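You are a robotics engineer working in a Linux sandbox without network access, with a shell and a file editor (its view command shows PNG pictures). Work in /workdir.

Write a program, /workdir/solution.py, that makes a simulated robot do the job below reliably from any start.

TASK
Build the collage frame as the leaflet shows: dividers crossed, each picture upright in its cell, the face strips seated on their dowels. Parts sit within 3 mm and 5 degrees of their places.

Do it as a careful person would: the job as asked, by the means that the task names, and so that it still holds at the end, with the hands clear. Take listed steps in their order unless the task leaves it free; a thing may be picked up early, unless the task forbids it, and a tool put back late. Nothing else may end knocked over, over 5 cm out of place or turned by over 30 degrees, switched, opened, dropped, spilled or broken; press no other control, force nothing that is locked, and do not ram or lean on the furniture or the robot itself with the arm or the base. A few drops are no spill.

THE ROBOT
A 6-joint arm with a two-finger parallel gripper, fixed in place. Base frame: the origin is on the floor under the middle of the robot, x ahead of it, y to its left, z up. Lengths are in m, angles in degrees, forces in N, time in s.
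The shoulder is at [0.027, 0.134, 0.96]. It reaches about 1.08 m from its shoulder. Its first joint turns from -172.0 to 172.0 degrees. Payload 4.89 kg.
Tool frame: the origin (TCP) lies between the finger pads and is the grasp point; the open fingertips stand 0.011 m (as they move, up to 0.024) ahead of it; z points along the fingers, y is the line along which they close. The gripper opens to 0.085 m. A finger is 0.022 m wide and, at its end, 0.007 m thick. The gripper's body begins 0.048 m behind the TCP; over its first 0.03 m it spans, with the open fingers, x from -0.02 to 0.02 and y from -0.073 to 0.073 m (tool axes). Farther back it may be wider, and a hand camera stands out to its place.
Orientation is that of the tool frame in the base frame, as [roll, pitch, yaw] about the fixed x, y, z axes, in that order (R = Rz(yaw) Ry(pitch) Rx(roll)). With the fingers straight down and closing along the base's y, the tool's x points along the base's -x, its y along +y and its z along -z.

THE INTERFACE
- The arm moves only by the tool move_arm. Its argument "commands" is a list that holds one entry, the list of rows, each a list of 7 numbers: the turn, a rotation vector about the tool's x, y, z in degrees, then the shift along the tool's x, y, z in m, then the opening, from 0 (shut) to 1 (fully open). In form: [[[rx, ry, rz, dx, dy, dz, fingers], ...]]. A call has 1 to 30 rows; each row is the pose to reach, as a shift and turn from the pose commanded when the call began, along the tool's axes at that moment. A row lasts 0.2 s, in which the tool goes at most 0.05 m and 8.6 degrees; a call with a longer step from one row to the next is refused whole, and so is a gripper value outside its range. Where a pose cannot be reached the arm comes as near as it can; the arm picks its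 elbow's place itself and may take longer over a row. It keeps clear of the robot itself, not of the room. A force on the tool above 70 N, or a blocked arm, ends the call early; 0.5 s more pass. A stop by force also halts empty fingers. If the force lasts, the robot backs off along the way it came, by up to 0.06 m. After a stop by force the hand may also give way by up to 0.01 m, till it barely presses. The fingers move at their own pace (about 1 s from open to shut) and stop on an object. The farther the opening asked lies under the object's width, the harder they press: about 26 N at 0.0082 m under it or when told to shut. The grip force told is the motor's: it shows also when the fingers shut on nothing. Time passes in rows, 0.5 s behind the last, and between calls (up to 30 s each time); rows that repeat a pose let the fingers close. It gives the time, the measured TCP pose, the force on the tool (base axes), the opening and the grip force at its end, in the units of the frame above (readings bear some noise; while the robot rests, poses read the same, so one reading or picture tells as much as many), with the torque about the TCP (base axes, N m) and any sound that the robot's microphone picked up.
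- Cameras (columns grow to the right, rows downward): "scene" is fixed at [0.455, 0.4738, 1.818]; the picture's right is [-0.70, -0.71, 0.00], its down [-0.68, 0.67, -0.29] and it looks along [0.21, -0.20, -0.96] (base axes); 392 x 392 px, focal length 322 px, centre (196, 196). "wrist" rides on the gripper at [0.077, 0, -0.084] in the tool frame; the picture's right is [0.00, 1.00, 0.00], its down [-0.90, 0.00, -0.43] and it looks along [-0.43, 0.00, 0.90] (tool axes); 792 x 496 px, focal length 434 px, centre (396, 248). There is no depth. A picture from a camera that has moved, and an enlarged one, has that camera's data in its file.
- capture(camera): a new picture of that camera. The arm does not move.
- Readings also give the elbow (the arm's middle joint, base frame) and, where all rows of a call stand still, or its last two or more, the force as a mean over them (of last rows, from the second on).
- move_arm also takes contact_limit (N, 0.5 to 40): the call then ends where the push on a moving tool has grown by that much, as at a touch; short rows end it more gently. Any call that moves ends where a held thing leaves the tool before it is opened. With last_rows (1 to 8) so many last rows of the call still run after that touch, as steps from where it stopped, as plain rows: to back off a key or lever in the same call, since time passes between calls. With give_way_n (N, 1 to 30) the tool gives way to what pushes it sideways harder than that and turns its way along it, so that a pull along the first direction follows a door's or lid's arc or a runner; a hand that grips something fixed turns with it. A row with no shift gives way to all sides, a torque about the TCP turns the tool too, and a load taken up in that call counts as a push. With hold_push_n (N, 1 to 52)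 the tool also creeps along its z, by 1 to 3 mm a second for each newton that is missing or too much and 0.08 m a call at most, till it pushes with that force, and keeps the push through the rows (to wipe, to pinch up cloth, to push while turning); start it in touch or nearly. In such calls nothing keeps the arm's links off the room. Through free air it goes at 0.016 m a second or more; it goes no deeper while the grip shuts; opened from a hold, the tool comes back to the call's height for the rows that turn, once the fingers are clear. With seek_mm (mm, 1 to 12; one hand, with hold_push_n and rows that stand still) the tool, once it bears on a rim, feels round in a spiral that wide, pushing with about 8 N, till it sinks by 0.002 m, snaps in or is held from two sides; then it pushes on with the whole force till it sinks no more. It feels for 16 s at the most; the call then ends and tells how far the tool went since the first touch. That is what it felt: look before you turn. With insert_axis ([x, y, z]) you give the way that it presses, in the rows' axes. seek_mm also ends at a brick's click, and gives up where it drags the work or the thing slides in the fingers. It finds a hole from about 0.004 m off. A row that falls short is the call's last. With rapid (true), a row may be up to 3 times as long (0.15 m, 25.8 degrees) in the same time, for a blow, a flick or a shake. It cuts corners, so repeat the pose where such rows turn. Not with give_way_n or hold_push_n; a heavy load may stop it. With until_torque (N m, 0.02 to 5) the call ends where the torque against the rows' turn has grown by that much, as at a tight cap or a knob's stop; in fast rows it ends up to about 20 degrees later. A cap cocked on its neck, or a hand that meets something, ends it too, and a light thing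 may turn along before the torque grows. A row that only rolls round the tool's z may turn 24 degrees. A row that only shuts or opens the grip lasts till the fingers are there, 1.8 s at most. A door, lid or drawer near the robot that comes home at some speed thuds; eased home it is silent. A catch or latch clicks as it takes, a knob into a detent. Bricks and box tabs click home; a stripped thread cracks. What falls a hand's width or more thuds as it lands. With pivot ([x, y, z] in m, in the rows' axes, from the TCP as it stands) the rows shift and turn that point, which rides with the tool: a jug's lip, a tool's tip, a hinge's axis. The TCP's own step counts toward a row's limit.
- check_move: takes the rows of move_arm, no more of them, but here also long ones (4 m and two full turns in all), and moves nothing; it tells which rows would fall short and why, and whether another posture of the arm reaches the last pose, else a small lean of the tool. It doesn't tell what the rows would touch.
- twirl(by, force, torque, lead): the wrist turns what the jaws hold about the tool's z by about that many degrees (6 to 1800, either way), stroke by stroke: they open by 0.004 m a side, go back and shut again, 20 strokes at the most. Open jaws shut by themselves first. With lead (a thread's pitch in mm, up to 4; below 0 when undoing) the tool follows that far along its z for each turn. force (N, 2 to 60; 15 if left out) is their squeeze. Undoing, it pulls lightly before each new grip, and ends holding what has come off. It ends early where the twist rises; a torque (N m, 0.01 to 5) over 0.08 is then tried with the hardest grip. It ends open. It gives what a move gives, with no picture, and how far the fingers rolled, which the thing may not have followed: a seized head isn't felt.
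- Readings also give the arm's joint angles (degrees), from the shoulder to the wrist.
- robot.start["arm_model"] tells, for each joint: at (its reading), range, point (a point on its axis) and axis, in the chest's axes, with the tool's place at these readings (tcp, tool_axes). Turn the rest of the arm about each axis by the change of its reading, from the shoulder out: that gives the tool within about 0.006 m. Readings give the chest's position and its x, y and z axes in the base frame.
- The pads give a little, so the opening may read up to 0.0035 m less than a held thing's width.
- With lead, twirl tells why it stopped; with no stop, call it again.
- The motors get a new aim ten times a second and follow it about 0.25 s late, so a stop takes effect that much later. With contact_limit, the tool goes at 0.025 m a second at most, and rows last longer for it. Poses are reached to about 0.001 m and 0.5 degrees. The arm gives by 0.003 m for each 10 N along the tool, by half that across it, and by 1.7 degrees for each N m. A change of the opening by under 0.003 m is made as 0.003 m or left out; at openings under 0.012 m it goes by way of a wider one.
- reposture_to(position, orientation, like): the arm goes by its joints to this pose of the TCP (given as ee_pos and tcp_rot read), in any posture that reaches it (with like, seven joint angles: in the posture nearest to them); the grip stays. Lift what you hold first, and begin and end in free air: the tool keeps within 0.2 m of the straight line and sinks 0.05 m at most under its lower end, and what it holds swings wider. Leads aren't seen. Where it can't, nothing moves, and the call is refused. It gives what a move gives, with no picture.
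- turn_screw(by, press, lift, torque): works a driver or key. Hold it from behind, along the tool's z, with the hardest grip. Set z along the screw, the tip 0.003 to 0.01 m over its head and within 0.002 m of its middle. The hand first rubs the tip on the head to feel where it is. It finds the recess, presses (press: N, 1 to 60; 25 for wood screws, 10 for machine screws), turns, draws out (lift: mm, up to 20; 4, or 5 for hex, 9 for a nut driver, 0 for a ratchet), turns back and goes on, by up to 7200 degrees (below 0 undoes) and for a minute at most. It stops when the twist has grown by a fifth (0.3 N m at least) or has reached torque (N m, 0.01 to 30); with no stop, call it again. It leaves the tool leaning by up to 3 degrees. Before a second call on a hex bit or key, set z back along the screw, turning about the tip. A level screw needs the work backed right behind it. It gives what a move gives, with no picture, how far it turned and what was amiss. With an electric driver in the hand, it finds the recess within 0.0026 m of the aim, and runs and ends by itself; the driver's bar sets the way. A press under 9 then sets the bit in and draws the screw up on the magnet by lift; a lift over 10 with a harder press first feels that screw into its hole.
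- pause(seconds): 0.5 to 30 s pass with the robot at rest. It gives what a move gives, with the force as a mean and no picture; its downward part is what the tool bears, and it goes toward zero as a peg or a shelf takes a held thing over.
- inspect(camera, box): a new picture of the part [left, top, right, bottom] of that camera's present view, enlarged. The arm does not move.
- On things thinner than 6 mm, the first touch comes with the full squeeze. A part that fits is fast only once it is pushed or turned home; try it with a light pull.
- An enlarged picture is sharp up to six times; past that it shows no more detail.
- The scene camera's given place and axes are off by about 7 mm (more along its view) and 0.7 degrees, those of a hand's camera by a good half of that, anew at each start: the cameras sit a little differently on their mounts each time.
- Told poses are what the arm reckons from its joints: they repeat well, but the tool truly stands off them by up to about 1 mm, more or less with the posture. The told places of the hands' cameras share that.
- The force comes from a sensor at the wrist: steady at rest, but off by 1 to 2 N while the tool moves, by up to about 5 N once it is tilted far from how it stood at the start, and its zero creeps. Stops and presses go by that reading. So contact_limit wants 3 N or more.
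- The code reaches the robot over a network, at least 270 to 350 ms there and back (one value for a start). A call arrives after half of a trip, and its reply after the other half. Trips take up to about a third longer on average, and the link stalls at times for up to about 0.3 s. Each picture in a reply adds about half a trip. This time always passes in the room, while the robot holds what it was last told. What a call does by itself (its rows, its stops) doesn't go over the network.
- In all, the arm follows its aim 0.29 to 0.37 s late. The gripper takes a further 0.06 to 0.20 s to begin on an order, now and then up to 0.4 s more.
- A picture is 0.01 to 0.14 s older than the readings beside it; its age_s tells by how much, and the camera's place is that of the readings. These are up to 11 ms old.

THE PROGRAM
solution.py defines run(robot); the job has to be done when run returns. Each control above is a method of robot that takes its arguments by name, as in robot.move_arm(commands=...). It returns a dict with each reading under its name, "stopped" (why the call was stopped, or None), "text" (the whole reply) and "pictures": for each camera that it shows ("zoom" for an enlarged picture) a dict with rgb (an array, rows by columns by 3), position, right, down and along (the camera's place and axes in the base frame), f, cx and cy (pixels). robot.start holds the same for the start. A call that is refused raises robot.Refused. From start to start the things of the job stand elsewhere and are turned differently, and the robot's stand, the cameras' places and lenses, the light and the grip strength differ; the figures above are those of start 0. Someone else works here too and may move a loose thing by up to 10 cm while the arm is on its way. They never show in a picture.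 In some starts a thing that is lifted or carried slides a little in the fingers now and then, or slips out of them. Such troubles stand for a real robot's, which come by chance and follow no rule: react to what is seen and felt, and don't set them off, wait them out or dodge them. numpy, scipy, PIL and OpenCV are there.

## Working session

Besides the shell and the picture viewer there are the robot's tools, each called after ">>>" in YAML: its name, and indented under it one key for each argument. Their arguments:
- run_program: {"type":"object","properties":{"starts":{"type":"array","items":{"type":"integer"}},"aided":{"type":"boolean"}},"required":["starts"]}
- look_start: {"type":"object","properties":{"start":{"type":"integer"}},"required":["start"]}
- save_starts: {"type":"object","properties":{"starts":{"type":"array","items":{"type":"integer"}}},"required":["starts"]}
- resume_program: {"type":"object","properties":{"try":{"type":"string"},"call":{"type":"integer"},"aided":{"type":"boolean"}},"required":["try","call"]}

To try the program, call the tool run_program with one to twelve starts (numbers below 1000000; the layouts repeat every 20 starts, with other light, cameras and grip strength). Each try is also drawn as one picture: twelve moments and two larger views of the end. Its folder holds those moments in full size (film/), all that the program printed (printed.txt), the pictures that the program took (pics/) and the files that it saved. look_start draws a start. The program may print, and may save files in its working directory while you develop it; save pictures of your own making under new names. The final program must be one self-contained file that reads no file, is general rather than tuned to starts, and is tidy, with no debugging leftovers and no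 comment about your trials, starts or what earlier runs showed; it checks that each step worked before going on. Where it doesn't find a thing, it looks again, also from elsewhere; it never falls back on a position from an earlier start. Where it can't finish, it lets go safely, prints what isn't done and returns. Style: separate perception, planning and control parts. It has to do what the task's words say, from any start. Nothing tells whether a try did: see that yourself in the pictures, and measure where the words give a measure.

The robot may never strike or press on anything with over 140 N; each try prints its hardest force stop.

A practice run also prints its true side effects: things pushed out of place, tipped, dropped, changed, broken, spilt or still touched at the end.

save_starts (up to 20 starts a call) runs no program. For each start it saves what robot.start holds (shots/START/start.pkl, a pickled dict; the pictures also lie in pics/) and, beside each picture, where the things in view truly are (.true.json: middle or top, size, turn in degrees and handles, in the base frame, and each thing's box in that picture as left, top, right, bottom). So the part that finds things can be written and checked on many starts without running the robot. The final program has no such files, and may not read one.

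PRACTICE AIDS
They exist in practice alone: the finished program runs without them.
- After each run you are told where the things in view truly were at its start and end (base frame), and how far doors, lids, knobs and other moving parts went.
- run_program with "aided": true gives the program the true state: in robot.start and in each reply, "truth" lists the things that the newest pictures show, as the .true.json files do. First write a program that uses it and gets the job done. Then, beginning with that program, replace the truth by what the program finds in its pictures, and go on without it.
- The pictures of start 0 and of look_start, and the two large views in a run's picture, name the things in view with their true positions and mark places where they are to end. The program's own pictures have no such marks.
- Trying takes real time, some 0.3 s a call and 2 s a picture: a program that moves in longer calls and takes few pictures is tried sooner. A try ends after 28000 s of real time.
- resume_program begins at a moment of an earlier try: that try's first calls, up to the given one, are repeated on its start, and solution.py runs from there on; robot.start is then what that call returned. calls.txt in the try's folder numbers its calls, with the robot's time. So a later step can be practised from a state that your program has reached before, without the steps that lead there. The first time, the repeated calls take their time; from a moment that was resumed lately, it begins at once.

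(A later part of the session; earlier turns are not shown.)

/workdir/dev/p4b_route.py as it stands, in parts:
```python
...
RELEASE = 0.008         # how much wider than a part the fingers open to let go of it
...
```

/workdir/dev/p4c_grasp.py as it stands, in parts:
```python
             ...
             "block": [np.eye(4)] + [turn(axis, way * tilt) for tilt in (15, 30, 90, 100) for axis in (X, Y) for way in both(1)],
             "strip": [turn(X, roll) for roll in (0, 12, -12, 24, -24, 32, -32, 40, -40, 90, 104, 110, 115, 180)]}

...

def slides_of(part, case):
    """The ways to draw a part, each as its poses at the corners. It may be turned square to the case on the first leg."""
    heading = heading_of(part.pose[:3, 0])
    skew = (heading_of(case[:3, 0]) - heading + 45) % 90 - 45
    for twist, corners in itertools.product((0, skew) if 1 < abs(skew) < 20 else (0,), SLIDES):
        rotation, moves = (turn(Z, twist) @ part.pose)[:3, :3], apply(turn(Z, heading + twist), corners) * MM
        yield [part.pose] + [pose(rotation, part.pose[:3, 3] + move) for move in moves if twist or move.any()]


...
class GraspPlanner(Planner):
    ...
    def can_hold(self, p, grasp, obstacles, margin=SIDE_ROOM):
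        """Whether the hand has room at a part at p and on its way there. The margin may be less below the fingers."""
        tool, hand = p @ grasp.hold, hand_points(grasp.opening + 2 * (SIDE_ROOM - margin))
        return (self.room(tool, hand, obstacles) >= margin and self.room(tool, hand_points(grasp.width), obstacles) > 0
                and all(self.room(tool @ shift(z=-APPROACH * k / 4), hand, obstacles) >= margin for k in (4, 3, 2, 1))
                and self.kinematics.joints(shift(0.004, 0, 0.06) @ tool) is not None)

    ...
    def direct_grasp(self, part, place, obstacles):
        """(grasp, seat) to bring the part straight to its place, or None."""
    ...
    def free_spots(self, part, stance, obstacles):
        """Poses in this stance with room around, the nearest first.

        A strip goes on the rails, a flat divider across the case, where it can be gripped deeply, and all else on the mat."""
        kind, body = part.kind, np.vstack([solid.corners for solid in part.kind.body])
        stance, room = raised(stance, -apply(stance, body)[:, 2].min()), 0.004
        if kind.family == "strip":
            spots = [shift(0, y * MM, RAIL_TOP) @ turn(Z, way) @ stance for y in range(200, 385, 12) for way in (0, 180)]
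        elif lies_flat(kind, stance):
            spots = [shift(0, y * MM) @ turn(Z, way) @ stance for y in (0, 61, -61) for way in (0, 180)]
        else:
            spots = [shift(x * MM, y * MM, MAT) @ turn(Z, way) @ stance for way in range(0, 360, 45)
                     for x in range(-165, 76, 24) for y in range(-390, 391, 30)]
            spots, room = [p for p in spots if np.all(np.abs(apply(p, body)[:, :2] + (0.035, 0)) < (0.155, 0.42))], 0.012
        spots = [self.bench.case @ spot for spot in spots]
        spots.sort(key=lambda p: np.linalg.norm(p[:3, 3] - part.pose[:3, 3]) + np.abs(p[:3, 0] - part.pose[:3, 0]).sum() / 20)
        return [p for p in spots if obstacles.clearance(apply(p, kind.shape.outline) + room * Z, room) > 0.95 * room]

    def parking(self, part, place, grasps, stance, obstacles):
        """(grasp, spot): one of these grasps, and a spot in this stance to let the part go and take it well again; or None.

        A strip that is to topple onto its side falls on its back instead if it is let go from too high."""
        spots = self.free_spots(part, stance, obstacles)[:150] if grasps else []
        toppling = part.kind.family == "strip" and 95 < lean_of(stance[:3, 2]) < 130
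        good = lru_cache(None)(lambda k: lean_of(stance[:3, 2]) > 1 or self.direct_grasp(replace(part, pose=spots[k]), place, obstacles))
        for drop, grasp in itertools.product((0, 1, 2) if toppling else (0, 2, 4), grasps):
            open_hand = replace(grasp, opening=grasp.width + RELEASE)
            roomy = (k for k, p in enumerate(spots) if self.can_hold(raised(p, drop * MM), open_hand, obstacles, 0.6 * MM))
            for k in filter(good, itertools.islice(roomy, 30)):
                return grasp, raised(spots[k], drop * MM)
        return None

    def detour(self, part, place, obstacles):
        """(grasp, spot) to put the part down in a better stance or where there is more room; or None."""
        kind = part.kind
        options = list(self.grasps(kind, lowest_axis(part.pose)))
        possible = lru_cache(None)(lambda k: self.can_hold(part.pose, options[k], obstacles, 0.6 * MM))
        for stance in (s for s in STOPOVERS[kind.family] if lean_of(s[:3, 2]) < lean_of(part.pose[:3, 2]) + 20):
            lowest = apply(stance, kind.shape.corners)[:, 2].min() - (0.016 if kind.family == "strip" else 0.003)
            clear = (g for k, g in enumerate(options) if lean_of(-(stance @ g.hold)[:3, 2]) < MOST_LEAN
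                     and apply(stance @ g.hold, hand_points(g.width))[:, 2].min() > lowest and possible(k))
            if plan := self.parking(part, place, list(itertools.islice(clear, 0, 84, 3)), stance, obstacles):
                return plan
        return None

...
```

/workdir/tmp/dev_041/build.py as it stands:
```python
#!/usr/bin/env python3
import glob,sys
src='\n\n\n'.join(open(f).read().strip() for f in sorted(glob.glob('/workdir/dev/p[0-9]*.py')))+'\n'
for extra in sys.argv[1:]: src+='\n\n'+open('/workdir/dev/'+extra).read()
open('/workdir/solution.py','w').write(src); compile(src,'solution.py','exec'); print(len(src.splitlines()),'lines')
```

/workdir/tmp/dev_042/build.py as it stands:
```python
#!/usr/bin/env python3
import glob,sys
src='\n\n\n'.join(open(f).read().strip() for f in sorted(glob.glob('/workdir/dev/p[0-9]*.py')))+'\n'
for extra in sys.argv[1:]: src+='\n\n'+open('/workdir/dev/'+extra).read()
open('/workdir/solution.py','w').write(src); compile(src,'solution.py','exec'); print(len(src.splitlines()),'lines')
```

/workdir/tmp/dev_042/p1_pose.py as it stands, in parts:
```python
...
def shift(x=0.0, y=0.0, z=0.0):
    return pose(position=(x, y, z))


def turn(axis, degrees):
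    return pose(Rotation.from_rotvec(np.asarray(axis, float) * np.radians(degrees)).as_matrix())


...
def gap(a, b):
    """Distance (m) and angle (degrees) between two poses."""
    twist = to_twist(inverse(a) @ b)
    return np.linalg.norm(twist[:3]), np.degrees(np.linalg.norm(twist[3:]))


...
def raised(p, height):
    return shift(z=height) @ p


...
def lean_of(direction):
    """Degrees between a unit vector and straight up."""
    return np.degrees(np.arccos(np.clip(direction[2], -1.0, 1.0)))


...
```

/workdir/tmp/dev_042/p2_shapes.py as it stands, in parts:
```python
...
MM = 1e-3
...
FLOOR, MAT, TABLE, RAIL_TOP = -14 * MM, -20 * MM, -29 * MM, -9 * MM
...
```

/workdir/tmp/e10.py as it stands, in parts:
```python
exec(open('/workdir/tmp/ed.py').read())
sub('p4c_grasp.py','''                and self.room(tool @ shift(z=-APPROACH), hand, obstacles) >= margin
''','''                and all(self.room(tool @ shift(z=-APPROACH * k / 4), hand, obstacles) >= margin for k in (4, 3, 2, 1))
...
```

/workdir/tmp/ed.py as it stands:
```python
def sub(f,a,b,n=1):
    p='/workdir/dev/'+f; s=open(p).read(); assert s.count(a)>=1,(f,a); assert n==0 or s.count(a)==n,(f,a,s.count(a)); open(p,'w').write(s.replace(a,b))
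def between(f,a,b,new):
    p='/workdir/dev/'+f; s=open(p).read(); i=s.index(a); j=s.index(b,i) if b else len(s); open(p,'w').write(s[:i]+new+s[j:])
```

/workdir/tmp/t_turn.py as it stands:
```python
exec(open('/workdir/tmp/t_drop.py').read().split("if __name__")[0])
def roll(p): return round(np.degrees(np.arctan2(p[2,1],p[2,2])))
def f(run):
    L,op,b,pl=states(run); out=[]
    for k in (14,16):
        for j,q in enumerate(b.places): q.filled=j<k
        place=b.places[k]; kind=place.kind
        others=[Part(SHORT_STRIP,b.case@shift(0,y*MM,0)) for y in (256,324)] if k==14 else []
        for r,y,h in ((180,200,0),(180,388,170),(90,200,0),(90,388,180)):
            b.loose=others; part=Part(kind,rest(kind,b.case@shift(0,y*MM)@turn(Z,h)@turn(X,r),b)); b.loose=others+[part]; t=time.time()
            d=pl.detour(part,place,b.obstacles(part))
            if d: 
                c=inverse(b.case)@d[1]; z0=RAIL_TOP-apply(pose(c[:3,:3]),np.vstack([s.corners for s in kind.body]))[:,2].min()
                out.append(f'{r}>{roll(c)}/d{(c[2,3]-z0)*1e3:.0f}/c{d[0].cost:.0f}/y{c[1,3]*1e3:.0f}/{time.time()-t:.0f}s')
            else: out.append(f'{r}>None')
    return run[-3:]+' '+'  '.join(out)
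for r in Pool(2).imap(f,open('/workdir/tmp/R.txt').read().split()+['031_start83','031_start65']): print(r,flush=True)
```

```bash
cd /workdir && cat dev/p5_arm.py dev/p6_job.py; cat tmp/t_drop.py
```

```text
# ======================================================================================
# Control: the arm
# ======================================================================================

class Mishap(Exception):
    """A step did not go as planned; it is worth looking again and trying anew."""


class Arm:
    """Moves the tool to poses in the base frame."""

    def __init__(self, robot):
        self.robot, self.opening = robot, FULL_OPENING
        self.note(robot.start)
        self.aim = self.tool    # the commanded pose, from which the rows count
        self.grip = None        # the least and the most that the thing in the fingers may measure across

    def note(self, reply):
        self.tool, self.width, self.force = told_tool(reply), reply["gripper_width"], np.array(reply["force"])

    def spans(self, *widths):
        """Whether the fingers stand as they would on a thing of this width, or of one between these."""
        return max(min(widths) - 5 * MM, 1.2 * MM) < self.width < max(widths) + 2.5 * MM

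    def follow(self, path, **options):
        """Runs through the poses. Returns why it was stopped, or None."""
        for first in range(0, len(path), 30):
            stretch = path[first:first + 30]
            steps = [to_twist(inverse(self.aim) @ tool) for tool in stretch]
            rows = [np.r_[np.degrees(t[3:]), t[:3], self.opening / FULL_OPENING].tolist() for t in steps]
            try:
                reply = self.robot.move_arm(commands=[rows], **options)
            except self.robot.Refused as refusal:
                raise Mishap(f"a move was refused ({refusal})") from refusal
            self.note(reply)
            distance, angle = gap(stretch[-1], self.tool)
            astray = reply["stopped"] or distance > 1.5 * MM or angle > 0.8
            self.aim = blend(stretch[-1], self.tool, 1.0 if astray else 0.25)
            if self.grip and not self.spans(*self.grip):
                self.grip = None
                raise Mishap("the part slipped out of the fingers")
            if reply["stopped"]:
                return reply["stopped"]
        return None

    def move(self, goal, step=0.015):
        return self.follow(straight(self.aim, goal, step) + [goal])

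    def feel(self, goal, limit=5.0, step=0.004, via=()):
        """Goes straight to the goal unless it touches something. Returns whether it was stopped."""
        return self.follow(polyline([self.aim, *via, goal], step), contact_limit=limit) is not None

    def settle(self, goal):
        for _ in range(3):
            distance, angle = gap(self.tool, goal)
            if distance > 0.8 * MM or angle > 0.5:
                self.move(goal)

    def line_up(self, goal, misfit):
        """Comes down to the goal till misfit(tool) is about 1 or less. Returns whether it touched something.

        The arm moves in whole millimetres and half degrees. A small wobble on the way changes what is left over."""
        above = raised(goal, 0.009)
        for attempt in range(20):
            roll, pitch = turn(X, (-2.5, 2.5)[attempt % 2]), turn(Y, (1.7, -1.7)[attempt % 2])
            wobble = [above, above @ roll, above @ roll @ pitch, above @ pitch] if attempt else []
            path = straight(self.aim, above, 0.005) + wobble + [above] + straight(above, goal, 0.003) + [goal]
            if self.follow(path, contact_limit=5.0):
                return True
            if misfit(self.tool) < 1 + attempt / 15:
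                break
        return False

    def set_opening(self, width):
        self.opening, self.grip = float(np.clip(width, 0.0, FULL_OPENING)), None
        self.follow([self.aim] * (3 + int(abs(self.width - self.opening) / 0.015)))

    def close_on(self, *widths):
        """Shuts the fingers. Returns whether they hold a thing of this width, or of one between these."""
        self.set_opening(0.0)
        self.grip = widths if self.spans(*widths) else None
        return self.grip is not None

    def picture(self):
        return self.robot.capture(camera="wrist")["pictures"]["wrist"]


# ======================================================================================
# Control: looking about
# ======================================================================================

BENCH_GUESS = shift(0.72, 0.17, 0.769)      # only tells where to look first
SEARCH = [(0.04, 0.0), (0.04, 0.25), (0.04, -0.25), (-0.12, 0.12), (-0.12, -0.12), (0.04, 0.5), (0.04, -0.5)]
CALIBRATION = [(0.0, 0.13, 0.29, 0, 10), (0.08, 0.0, 0.27, 90, 20), (0.0, 0.0, 0.25, 160, 0), (0.0, 0.0, 0.23, 0, 32),
               (0.0, -0.13, 0.29, 0, 10), (-0.11, 0.0, 0.28, -100, 15)]
SURVEY = ([(-0.13, y, 0, 5) for y in (-0.38, -0.14, 0.14, 0.40)] + [(0.07, y, 0, 12) for y in (0.45, 0.22, -0.20, -0.40)]
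          + [(x, y, heading, 15) for x, y, heading in ((-0.10, -0.42, -80), (0.0, -0.25, -80), (-0.12, -0.08, -80),
                                                       (-0.12, 0.12, 80), (0.0, 0.28, 80), (-0.10, 0.42, 80), (0.0, 0.52, 70))])
AROUND = [(-0.05, 0.0, 0, -5), (0.05, 0.0, 0, 25), (0.0, 0.06, 70, 22), (0.0, -0.06, -70, 22)]


class Scout:
    """Carries the hand camera about and keeps the picture of the bench up to date."""

    def __init__(self, robot):
        self.arm, self.optics, self.bench = Arm(robot), Optics(robot.start), Bench(BENCH_GUESS)
        self.planner = GraspPlanner(robot.start, self.optics, self.bench)
        self.held = None    # the part in the hand, with its pose in the tool's axes

    def travel(self, goal):
        points = hand_points(max(self.arm.width, self.arm.opening), self.held)
        path = self.planner.route(self.arm.aim, goal, points)
        if path is None:
            raise Mishap("found no free way for the arm")
        stopped = self.arm.follow(path + [goal])
        if stopped:
            raise Mishap(f"the arm was stopped on its way ({stopped})")

    def look(self):
        return View(self.arm.picture(), self.optics, self.arm.tool, self.arm.width)

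    def look_at(self, sights):
        """Views of (point, distance, heading, tilt), as far as they can be reached."""
        views = []
        for sight in sights:
            tool = self.planner.viewpoint(*sight)
            if tool is not None and self.planner.route(self.arm.aim, tool, hand_points(self.arm.opening)):
                self.travel(tool)
                views.append(self.look())
        return views

    def locate_case(self):
        """Finds the case and calibrates the hand camera on it."""
        for distance, (x, y) in itertools.product((0.5, 0.42), SEARCH):
            self.bench.case = BENCH_GUESS
            for view in self.look_at([(BENCH_GUESS[:3, 3] + (x, y, 0), distance, 0, 12)]):
                rough = find_case(view, BENCH_GUESS[2, 3])
                if rough is not None:
                    self.bench.case = rough
                    views = self.look_at([(apply(rough, (x, y, 0)), *sight) for x, y, *sight in CALIBRATION])
                    case = calibrate(self.optics, views, rough)
                    if case is not None:
                        self.bench.case = case
                        return views
        raise Mishap("the frame's case was not found")

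    def measure_case(self, views, in_front=()):
        case = track_case(views, self.bench, in_front)
        if case is not None:
            self.bench.case = case

    def survey(self, swing=0):
        sights = [(apply(self.bench.case, (x, y, MAT)), 0.35, heading + swing, tilt) for x, y, heading, tilt in SURVEY]
        return self.look_at(sights)

    def take_stock(self, views, least=GOOD_FIT):
        find_bars(views, self.bench, least)
        find_blocks(views, self.bench, least - 0.08)

    def look_round(self):
        """Finds the case, the leaflet and the loose parts."""
        views = self.locate_case() + self.survey()
        self.bench.leaflet = find_leaflet(views, self.bench)
        self.take_stock(views)

    def look_closely(self, p, distance=0.22):
        """Views of a part at p from two sides, with its length across the picture."""
        outward = heading_of(p[:3, 3] - self.planner.kinematics.base)
        heading = outward + (heading_of(p[:3, 0]) - outward) % 180 - 90
        return self.look_at([(p[:3, 3], distance, heading, tilt) for tilt in (-12, 32)])

    def search_around(self, point):
        """Looks anew at everything near a point, and for whatever is missing there."""
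        outward = heading_of(point - self.planner.kinematics.base)
        views = self.look_at([(point + (x, y, 0), 0.3, outward + heading, tilt) for x, y, heading, tilt in AROUND])
        self.measure_case(views)
        for part in [part for part in self.bench.loose if np.linalg.norm(part.pose[:3, 3] - point) < 0.16]:
            self.update(part, find_again(facing(views, part.kind, part.pose, 4), part, self.bench))
        self.take_stock(views)

    def update(self, part, seen):
        """Replaces what was known of a part by what was seen of it, which may be nothing."""
        self.bench.loose = [other for other in self.bench.loose
                            if other is not part and not (seen and seen.picture and other.picture is seen.picture)]
        if seen:
            self.bench.loose.append(seen)

    def awkwardness(self, part):
        """What lies on the frame has to go first; what is hemmed in or has to be turned over goes last."""
        on_frame = np.all(np.abs(apply(inverse(self.bench.case), part.pose[:3, 3])[:2]) < (0.11, 0.13))
        return -1.0 if on_frame else self.planner.difficulty(part) + (part.merit < GOOD_FIT + 0.15) / 2

    def find(self, place):
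        """A part for this place, measured from close by. If none is known, it looks all over and in the place itself."""
        for attempt in range(6):
            in_place = Part(place.kind, self.bench.target(place), place.picture) if attempt % 3 == 1 else None
            part = min(filter(place.takes, self.bench.loose), key=self.awkwardness, default=in_place)
            if part is None:
                views = self.survey(swing=25 * (attempt // 2 - 1))
                self.measure_case(views)
                self.take_stock(views, FAINT_FIT)
                if not any(map(place.takes, self.bench.loose)):
                    self.bench.refuted.clear()
                continue
            seen = find_again(self.look_closely(part.pose), part, self.bench, FAINT_FIT if part is in_place else GOOD_FIT)
            self.update(part, seen)
            if seen and place.takes(seen):
                return seen
            self.bench.refuted.append(part)
            self.search_around(part.pose[:3, 3])
        raise Mishap(f"no {place.name} was found")


# python3 tmp/t_drop.py gen RUN...   -> simulates drops along the carry paths, caches resting poses
# python3 tmp/t_drop.py solve FAMILY RUN...  -> planner on the cached poses
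import sys
exec(open('/workdir/tmp/t_lane.py').read().split("def solve")[0])
DIR=os.environ.get('DIR','/workdir/tmp')
TRACE=[]
def body_points(kind):
    pts=[kind.shape.outline]
    if kind.family=='divider':
        x=np.linspace(-.5,.5,50)*kind.size[0]; pts+=[np.array([(a,s*.002,-kind.notch_side*.001) for a in x for s in (-1,1)])]
    if kind.family=='block':
        s=kind.size/2-.0002; g=np.linspace(-1,1,9)[1:-1]
        for ax in range(3):
            o=[k for k in range(3) if k!=ax]
            for sg in (-1,1):
                q=np.zeros((49,3)); q[:,ax]=sg*s[ax]; q[:,o]=np.array(list(itertools.product(g,g)))*s[o]; pts.append(q)
    if kind.family=='strip':
        pts+=[Shape(kind.shape.solids[2:],spacing=4*MM).outline]
    return np.vstack(pts)
def drop(kind,p,sup,v=np.zeros(3),w=np.zeros(3),T=1.0):
    pts=body_points(kind); s=kind.size; I=np.array([s[1]**2+s[2]**2,s[0]**2+s[2]**2,s[0]**2+s[1]**2])/12
    R=p[:3,:3].copy(); c=p[:3,3].copy(); v=v.copy(); w=w.copy(); dt=3e-4; still=0
    for n in range(int(T/dt)):
        r=pts@R.T; P=c+r
        if n%25==0:
            near=[sup.solids[k] for k in np.flatnonzero(np.all((sup.low-.015<P.max(0))&(sup.high+.015>P.min(0)),1))]
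            cand=[(so,np.flatnonzero(so.distances(P)<.003+.012*(np.linalg.norm(v)+np.linalg.norm(w)*.1))) for so in near]; cand=[x for x in cand if len(x[1])]
        F=np.array([0,0,-9.81]); Tq=np.zeros(3); C=[]
        for so,idx in cand:
            d=P[idx]@so.planes[:,:3].T+so.planes[:,3]; j=d.argmax(1); dd=d[np.arange(len(idx)),j]; m=dd<0
            if m.any():
                for h in sup.hollows:
                    if np.linalg.norm(h.middle-c)<.15 and kind.family=='strip': m&=h.distances(P[idx])>0
                C.append((idx[m],-dd[m],so.planes[j[m],:3]))
        if C and sum(len(x[0]) for x in C):
            idx,pen,N=(np.concatenate(x) for x in zip(*C)); k=1/len(idx)
            vel=v+np.cross(w,r[idx]); vn=(vel*N).sum(1); fn=np.maximum(k*(1.2e5*np.minimum(pen,.002)-430*vn),0)
            vt=vel-vn[:,None]*N; sp=np.linalg.norm(vt,axis=1)+1e-9
            f=fn[:,None]*N-(np.minimum(.6*fn,k*600*sp)/sp)[:,None]*vt
            F=F+f.sum(0); Tq=np.cross(r[idx],f).sum(0)
        v+=F*dt; w+=R@((R.T@Tq)/I)*dt; c+=v*dt; R=cv2.Rodrigues(w*dt)[0]@R
        still=still+1 if np.linalg.norm(v)<.004 and np.linalg.norm(w)<.2 and n>100 else 0
        if still>200 or c[2]<.6: break
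    return pose(R,c)
def states(run):
    L,op,b,loose=bench_of(run); pl=GraspPlanner(L['start'],op,b); b.loose=list(loose)
    return L,op,b,pl
PIC={p.name:p for p in PICTURES}
def gen(run):
    L,op,b,pl=states(run); rng=np.random.default_rng(len(run)+int(run.split('start')[1])); out=[]
    for k,place in enumerate(b.places):
        part=min(filter(place.takes,b.loose),key=pl.difficulty,default=None)
        if part is None: place.filled=True; continue
        b.loose.remove(part); kind=part.kind
        seat=b.case@min(seats_of(place),key=lambda s:gap(b.case@s,part.pose)[1])
        a=shift(*part.pose[:2,3],b.case[2,3]+.028+kind.size[2]/2+.009*(kind.family=='strip'))@turn(Z,heading_of(part.pose[:3,0]))
        e=seat@shift(y=-HANDLING[kind.family].aside*MM); e=raised(e,a[2,3]-e[2,3]); sup=b.supports(); sup=Obstacles(sup.solids+[b.leaflet],sup.hollows)
        for n in range({'divider':24,'block':0,'strip':16}[kind.family]):
            share=np.clip(rng.uniform(0,1.05)**2,0,1); p=blend(a,e,share)
            v=unit(e[:3,3]-a[:3,3])*rng.uniform(0,.18)*(0<share<1)+rng.normal(0,.02,3)*(1,1,0)
            p=p@turn(Y,rng.normal(0,4))@turn(X,rng.normal(0,8))@turn(Z,rng.normal(0,1.5))
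            w=p[:3,:3]@(rng.normal(0,1,3)*((5,1.,.3) if kind.family!='block' else (4,4,1)))
            q=drop(kind,p,sup,v,w)
            out.append((k,[(o.kind.name,o.pose,o.picture and o.picture.name) for o in b.loose],q))
        place.filled=True
    pickle.dump(out,open(f'{DIR}/drops_{run}.pkl','wb')); return run,len(out)
def chain(pl,b,others,part,place):
    kind=part.kind; steps=[]
    for n in range(6):
        b.loose=others+[part]; ob=b.obstacles(part)
        if any(np.less(gap(part.pose,b.case@seat),(4*MM,10)).all() for seat in seats_of(place)): return steps+['home']
        if pl.direct_grasp(part,place,ob): return steps+['done']
        if pl.edge_grasp(part,ob): return steps+['stand']
        if pl.detour(part,place,ob): return steps+['detour']
        name='slide'; plan=pl.slide_out(part,place,ob)
        if not plan:
            if pl.slanted_grasp(part,ob): return steps+['slant']
            name='clear'; plan=pl.slide_clear(part,ob)
        if plan:
            steps.append(name+'%d'%round(gap(plan[1][0],plan[1][-1])[0]*1e3)); p=plan[1][-1]; b.loose=others
            way=(plan[1][-1]-plan[1][0])[:3,3]@p[:3,1]; top=kind.family=='divider' and abs(p[2,2])>.95 and abs(way)>.005
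            if top: p=rest(kind,shift(*(-np.sign(way)*.003*p[:3,1]))@p@turn(X,90),b)
            part=replace(part,pose=drop(kind,p,b.supports(),T=.5)); TRACE.append(describe(b,part))
            continue
        if hasattr(pl,'make_room') and (plan:=pl.make_room(part)):
            others=[replace(o,pose=plan[2]) if o is plan[0] else o for o in others]; steps.append('moved '+plan[0].name); continue
        break
    return steps+['STUCK']
def setup(run,i):
    L,op,b,pl=states(run); k,loose,q=pickle.load(open(f'{DIR}/drops_{run}.pkl','rb'))[i]
    for j,place in enumerate(b.places): place.filled=j<k
    others=[Part(KINDS[a],p,PIC.get(n)) for a,p,n in loose]; place=b.places[k]; part=Part(place.kind,q,place.picture); b.loose=others+[part]
    return pl,b,others,part,place
def describe(b,part):
    c=inverse(b.case)@part.pose; e=Rotation.from_matrix(c[:3,:3]).as_euler('xyz',degrees=True)
    return f'{part.name} at {(c[:3,3]*1e3).round().astype(int).tolist()} rpy {e.round().astype(int).tolist()}'
def job(a):
    run,i=a; pl,b,others,part,place=setup(run,i); t=time.time()
    if part.pose[2,3]<.7: return run,i,['floor'],describe(b,part),0
    return run,i,chain(pl,b,others,part,place),describe(b,part),time.time()-t
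if __name__=='__main__':
    from collections import Counter
    if sys.argv[1]=='gen':
        for r in Pool(2).imap(gen,sys.argv[2:]): print(r,flush=True)
    else:
        fam=sys.argv[2]; places=leaflet_places()
        jobs=[(run,i) for run in sys.argv[3:] for i,d in enumerate(pickle.load(open(f'{DIR}/drops_{run}.pkl','rb'))) if fam in ('all',places[d[0]].kind.family)]
        if sys.argv[1]=='again': jobs=[(r[0],r[1]) for r in pickle.load(open(f'{DIR}/solved_{fam}.pkl','rb')) if r[2][-1] in('STUCK','slant') or len(r[2])>1]
        res=[]
        for r in Pool(2).imap(job,jobs):
            res.append(r)
            if r[2][-1] in('STUCK','floor') or r[4]>40 or len(r[2])>4: print(r[0],r[1],'+'.join(r[2]),r[3],'%.0fs'%r[4],flush=True)
        print(Counter('+'.join(x.rstrip('0123456789') for x in r[2]) for r in res))
        if sys.argv[1]=='solve': pickle.dump(res,open(f'{DIR}/solved_{fam}.pkl','wb'))
```

```bash
cd /workdir && cat > tmp/e11.py <<'EOF'
exec(open('/workdir/tmp/ed.py').read())
sub('p4c_grasp.py','-40, 90, 104, 110, 115, 180)]}','-40, 90, 110, 115, 180)]}')
sub('p4c_grasp.py','''def slides_of(part, case):''','''def topples(kind, stance):
    """Whether this is a strip let go between its back and its side. From too high, it falls on its back again."""
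    return kind.family == "strip" and 95 < lean_of(stance[:3, 2]) < 130


def slides_of(part, case):''')
sub('p4c_grasp.py','''            spots = [shift(0, y * MM, RAIL_TOP) @ turn(Z, way) @ stance for y in range(200, 385, 12) for way in (0, 180)]
''','''            ways = (0, 180, 12, 192, -12, 168) if topples(kind, stance) else (0, 180)
            spots = [shift(0, y * MM, RAIL_TOP) @ turn(Z, way) @ stance for y in range(200, 385, 12) for way in ways]
''')
between('p4c_grasp.py','    def parking(self','    def detour(self','''    def parking(self, part, place, grasps, stance, obstacles):
        """(grasp, spot): one of these grasps, and a spot in this stance to let the part go and take it well again; or None."""
        spots = self.free_spots(part, stance, obstacles)[:150] if grasps else []

        @lru_cache(None)
        def good(k):
            return lean_of(stance[:3, 2]) > 1 or self.direct_grasp(replace(part, pose=spots[k]), place, obstacles)

        for drop, grasp in itertools.product((0, 1, 2) if topples(part.kind, stance) else (0, 2, 4), grasps):
            open_hand = replace(grasp, opening=grasp.width + RELEASE)
            roomy = (k for k, p in enumerate(spots) if self.can_hold(raised(p, drop * MM), open_hand, obstacles, 0.6 * MM))
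            for k in filter(good, itertools.islice(roomy, 30)):
                return grasp, raised(spots[k], drop * MM)
        return None

''')
EOF
python3 tmp/e11.py && python3 dev/build.py && head -30 tmp/t_lane.py && time OMP_NUM_THREADS=1 python3 tmp/t_turn.py
```

```text
2194 lines
exec(open('/workdir/dev/lib.py').read())
from multiprocessing import Pool
def rest(kind,p,b):
    sup=b.supports(); pts=apply(p,kind.shape.outline); return raised(p,(sup.tops(pts)-pts[:,2]).max())
def bench_of(run):
    f=f'/workdir/tmp/bench_{run}.pkl'
    L,op,vs=loadlog(run,range(23) if not os.path.exists(f) else ())
    if not os.path.exists(f):
        b=Bench(vs[21].case); b.leaflet=find_leaflet(vs[1:22],b); find_bars(vs[1:22],b,GOOD_FIT); find_blocks(vs[1:22],b,GOOD_FIT-.08)
        pickle.dump((b.case,b.leaflet.corners,[(p.kind.name,p.pose,p.picture and p.picture.name) for p in b.loose]),open(f,'wb'))
    case,leaf,loose=pickle.load(open(f,'rb')); b=Bench(case); b.leaflet=Solid(leaf)
    PIC={p.name:p for p in PICTURES}
    return L,op,b,[Part(KINDS[k],p,PIC.get(n)) for k,p,n in loose]
def solve(pl,b,others,part,place):
    kind=part.kind; steps=[]
    for n in range(5):
        b.loose=others+[part]; ob=b.obstacles(part)
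        if pl.direct_grasp(part,place,ob): return steps+['done']
        if pl.edge_grasp(part,ob): return steps+['stand']
        if pl.detour(part,place,ob): return steps+['detour']
        if plan:=pl.slide_out(part,ob):
            part=replace(part,pose=plan[1]@part.pose); steps.append('slide%d'%round(np.linalg.norm(plan[1][:3,3])*1e3))
            if kind.family=='divider' and lean_of(part.pose[:3,2])>170: b.loose=others; part=replace(part,pose=rest(kind,part.pose@turn(X,90),b))
            continue
        if pl.slanted_grasp(part,ob): return steps+['slant']
        break
    return steps+['STUCK']
def one(a):
    run,k,heading,roll,xs,ys=a
    L,op,b,loose=bench_of(run); pl=GraspPlanner(L['start'],op,b); place=b.places[k]; kind=place.kind
116 180>180/d0/c0/y200/3s  180>180/d0/c0/y380/3s  90>40/d-0/c0/y200/2s  90>40/d-0/c0/y212/2s  180>115/d-0/c2/y272/6s  180>115/d-0/c3/y272/6s  90>24/d2/c3/y272/1s  90>32/d-0/c0/y380/2s
244 180>180/d-0/c0/y200/3s  180>180/d0/c0/y380/3s  90>40/d0/c0/y200/2s  90>40/d0/c0/y212/2s  180>115/d-0/c2/y272/6s  180>115/d-0/c2/y380/6s  90>24/d2/c3/y272/1s  90>24/d4/c3/y368/2s
t60 180>180/d0/c0/y200/3s  180>180/d0/c0/y380/3s  90>40/d-0/c0/y200/2s  90>40/d-0/c0/y212/2s  180>115/d0/c2/y272/6s  180>115/d0/c3/y272/6s  90>24/d2/c3/y272/1s  90>32/d-0/c0/y380/2s
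t71 180>180/d0/c0/y200/3s  180>180/d0/c0/y380/3s  90>40/d0/c0/y200/2s  90>40/d-0/c0/y212/2s  180>115/d-0/c2/y272/6s  180>115/d-0/c3/y272/6s  90>24/d2/c3/y272/1s  90>32/d-0/c0/y380/2s
t73 180>180/d0/c0/y200/3s  180>180/d0/c0/y380/3s  90>40/d-0/c0/y200/2s  90>40/d0/c0/y212/2s  180>115/d0/c0/y272/5s  180>115/d-0/c0/y296/5s  90>24/d2/c3/y272/1s  90>24/d2/c3/y272/1s
108 180>180/d-0/c0/y200/3s  180>180/d-0/c0/y380/3s  90>40/d-0/c0/y200/2s  90>40/d-0/c0/y212/2s  180>115/d-0/c0/y272/5s  180>115/d-0/c0/y344/5s  90>24/d-0/c3/y272/1s  90>24/d-0/c2/y320/0s
t61 180>180/d0/c0/y200/3s  180>180/d0/c4/y380/2s  90>40/d0/c0/y200/2s  90>40/d-0/c4/y212/2s  180>115/d-0/c3/y356/6s  180>180/d0/c4/y380/6s  90>24/d-0/c3/y272/0s  90>40/d-0/c4/y380/3s
112 180>180/d0/c0/y200/3s  180>180/d0/c0/y380/3s  90>40/d0/c0/y200/2s  90>40/d-0/c0/y212/2s  180>115/d-0/c0/y272/5s  180>115/d0/c0/y284/5s  90>24/d2/c0/y200/1s  90>24/d2/c0/y200/1s
t83 180>115/d-0/c0/y368/2s  180>115/d-0/c0/y380/2s  90>24/d-0/c3/y356/0s  90>24/d-0/c3/y368/0s  180>115/d-0/c0/y200/5s  180>115/d-0/c0/y380/5s  90>24/d-0/c2/y200/0s  90>24/d-0/c2/y320/0s
t65 180>180/d0/c0/y200/3s  180>180/d0/c2/y380/3s  90>40/d-0/c0/y200/1s  90>40/d0/c2/y212/1s  180>115/d0/c2/y272/5s  180>115/d-0/c4/y284/5s  90>24/d2/c3/y272/1s  90>32/d0/c2/y272/2s
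real	1m56.996s
user	3m41.984s
sys	0m0.115s
```

```bash
cd /workdir && cat > tmp/e12.py <<'EOF'
exec(open('/workdir/tmp/ed.py').read())
sub('p4c_grasp.py','''            return lean_of(stance[:3, 2]) > 1 or self.direct_grasp(replace(part, pose=spots[k]), place, obstacles)
''','''            if lean_of(stance[:3, 2]) > 1:
                return np.greater(gap(part.pose, spots[k]), (0.05, 20)).any()     # else nothing would be gained
            return self.direct_grasp(replace(part, pose=spots[k]), place, obstacles)
''')
EOF
python3 tmp/e12.py && python3 dev/build.py && time OMP_NUM_THREADS=1 python3 tmp/t_turn.py; cat dev/d_drop.py; nproc; free -m
```

```text
2196 lines
116 180>180/d0/c0/y200/3s  180>180/d0/c0/y380/3s  90>40/d-0/c0/y200/1s  90>40/d-0/c0/y212/2s  180>115/d-0/c2/y272/6s  180>115/d-0/c3/y272/6s  90>24/d2/c3/y272/1s  90>32/d-0/c0/y380/2s
244 180>180/d-0/c0/y200/3s  180>180/d0/c0/y380/3s  90>40/d0/c0/y200/1s  90>40/d0/c0/y212/1s  180>115/d-0/c2/y272/6s  180>115/d-0/c2/y380/6s  90>24/d2/c3/y272/1s  90>24/d4/c3/y368/2s
t60 180>180/d0/c0/y200/3s  180>180/d0/c0/y380/3s  90>40/d-0/c0/y200/1s  90>40/d-0/c0/y212/1s  180>115/d0/c2/y272/6s  180>115/d0/c3/y272/6s  90>24/d2/c3/y272/1s  90>32/d-0/c0/y380/2s
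t71 180>180/d0/c0/y200/3s  180>180/d0/c0/y380/3s  90>40/d0/c0/y200/1s  90>40/d-0/c0/y212/1s  180>115/d-0/c2/y272/6s  180>115/d-0/c3/y272/6s  90>24/d2/c3/y272/1s  90>32/d-0/c0/y380/2s
t73 180>180/d0/c0/y200/3s  180>180/d0/c0/y380/3s  90>40/d-0/c0/y200/1s  90>40/d0/c0/y212/1s  180>115/d0/c0/y272/5s  180>115/d-0/c0/y296/5s  90>24/d2/c3/y272/1s  90>24/d2/c3/y272/1s
108 180>180/d-0/c0/y200/3s  180>180/d0/c0/y212/3s  90>40/d-0/c0/y200/1s  90>40/d-0/c0/y212/1s  180>115/d-0/c0/y272/5s  180>115/d-0/c0/y344/5s  90>24/d-0/c3/y272/1s  90>24/d-0/c2/y320/0s
t61 180>180/d0/c0/y200/3s  180>180/d0/c4/y212/2s  90>40/d0/c0/y200/2s  90>40/d-0/c4/y212/2s  180>115/d-0/c3/y356/6s  180>180/d0/c4/y332/6s  90>24/d-0/c3/y272/1s  90>40/d-0/c4/y380/3s
112 180>180/d0/c0/y200/3s  180>180/d0/c0/y380/3s  90>40/d0/c0/y200/1s  90>40/d-0/c0/y212/2s  180>115/d-0/c0/y272/5s  180>115/d0/c0/y284/5s  90>24/d2/c0/y200/1s  90>24/d2/c0/y200/1s
t83 180>115/d-0/c0/y368/2s  180>115/d-0/c0/y380/2s  90>24/d-0/c3/y356/0s  90>24/d-0/c3/y368/0s  180>115/d-0/c0/y200/5s  180>115/d-0/c0/y380/5s  90>24/d-0/c2/y200/0s  90>24/d-0/c2/y320/0s
t65 180>180/d0/c0/y200/3s  180>180/d0/c2/y212/3s  90>40/d-0/c0/y200/2s  90>40/d0/c2/y212/2s  180>115/d0/c2/y272/6s  180>115/d-0/c4/y284/6s  90>24/d2/c3/y272/1s  90>32/d0/c2/y272/2s
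# ---- staged drops: lets go of dividers and strips on their way, to practise the recovery
_DROPS={LONG_DIVIDER:3,SHORT_DIVIDER:2,LONG_STRIP:2,SHORT_STRIP:1}; _RNG=[None]; _LAST=[None]
_insert=Builder.insert
def _ins(s,place,seat):
    kind,b,arm=place.kind,s.bench,s.arm; rng=_RNG[0]
    if _DROPS.get(kind,0)>0 and (_LAST[0] is not place or kind is LONG_DIVIDER and _DROPS[kind]==2):
        _DROPS[kind]-=1; _LAST[0]=place; h=HANDLING[kind.family]
        goal=raised(b.case@seat@shift(y=-h.aside*MM),h.hover*MM+.009)@inverse(s.held.pose)
        path=s.planner.route(arm.aim,goal,hand_points(arm.width,s.held))
        if path is None: raise Mishap('hook: no route')
        path=polyline([arm.aim]+path,.012); here=lambda t:(inverse(b.case)@t@s.held.pose)[:3,3]
        far=np.array([np.linalg.norm((t-arm.aim)[:2,3]) for t in path]); x0=here(arm.aim)[0]
        want=rng.uniform(0,.6)**1.3*far.max()
        if kind is LONG_DIVIDER and x0<-.13 and abs(here(arm.aim)[1])<.03: want=rng.uniform(-.135,-.108)-x0
        k=int(np.argmax(far>=max(want,.004))); arm.follow(path[:k+1])
        tilt=turn(X,rng.uniform(-14,14)); arm.move(arm.aim@tilt); _say('STAGE',kind.name,(here(arm.aim)*1e3).round().tolist())
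        arm.grip=None; arm.opening=arm.width+.014; step=shift(*unit((path[-1]-arm.aim)[:3,3]*(1,1,0))*.004)
        arm.follow([np.linalg.matrix_power(step,n)@arm.aim for n in (1,2,3,4,4,4)])
        raise Mishap('staged drop')
    return _insert(s,place,seat)
Builder.insert=_ins
_wrap(GraspPlanner,'slide_clear',lambda r,*a:_say(' clear',r and ([_c(p) for p in r[1]],_tw(to_twist(r[0]))[:3])))
_wrap(GraspPlanner,'slanted_grasp',lambda r,*a:_say(' slanted',r and round(r.cost,1)))
def _build(s):
    s.look_round(); b=s.bench; _RNG[0]=np.random.default_rng(int(abs(b.case[0,3])*1e8))
    for step in (2,3,7):
        if not s.do_step([p for p in b.places if p.step==step]): break
Builder.build=_build
2
               total        used        free      shared  buff/cache   available
Mem:            3984         376        3515          13         356        3608
Swap:              0           0           0
real	1m55.473s
user	3m38.007s
sys	0m0.076s
```

```bash
cd /workdir && python3 dev/build.py d_log.py d_drop.py && rm -rf tmp/dev_043 && cp -r dev tmp/dev_043
```

```text
2299 lines
```

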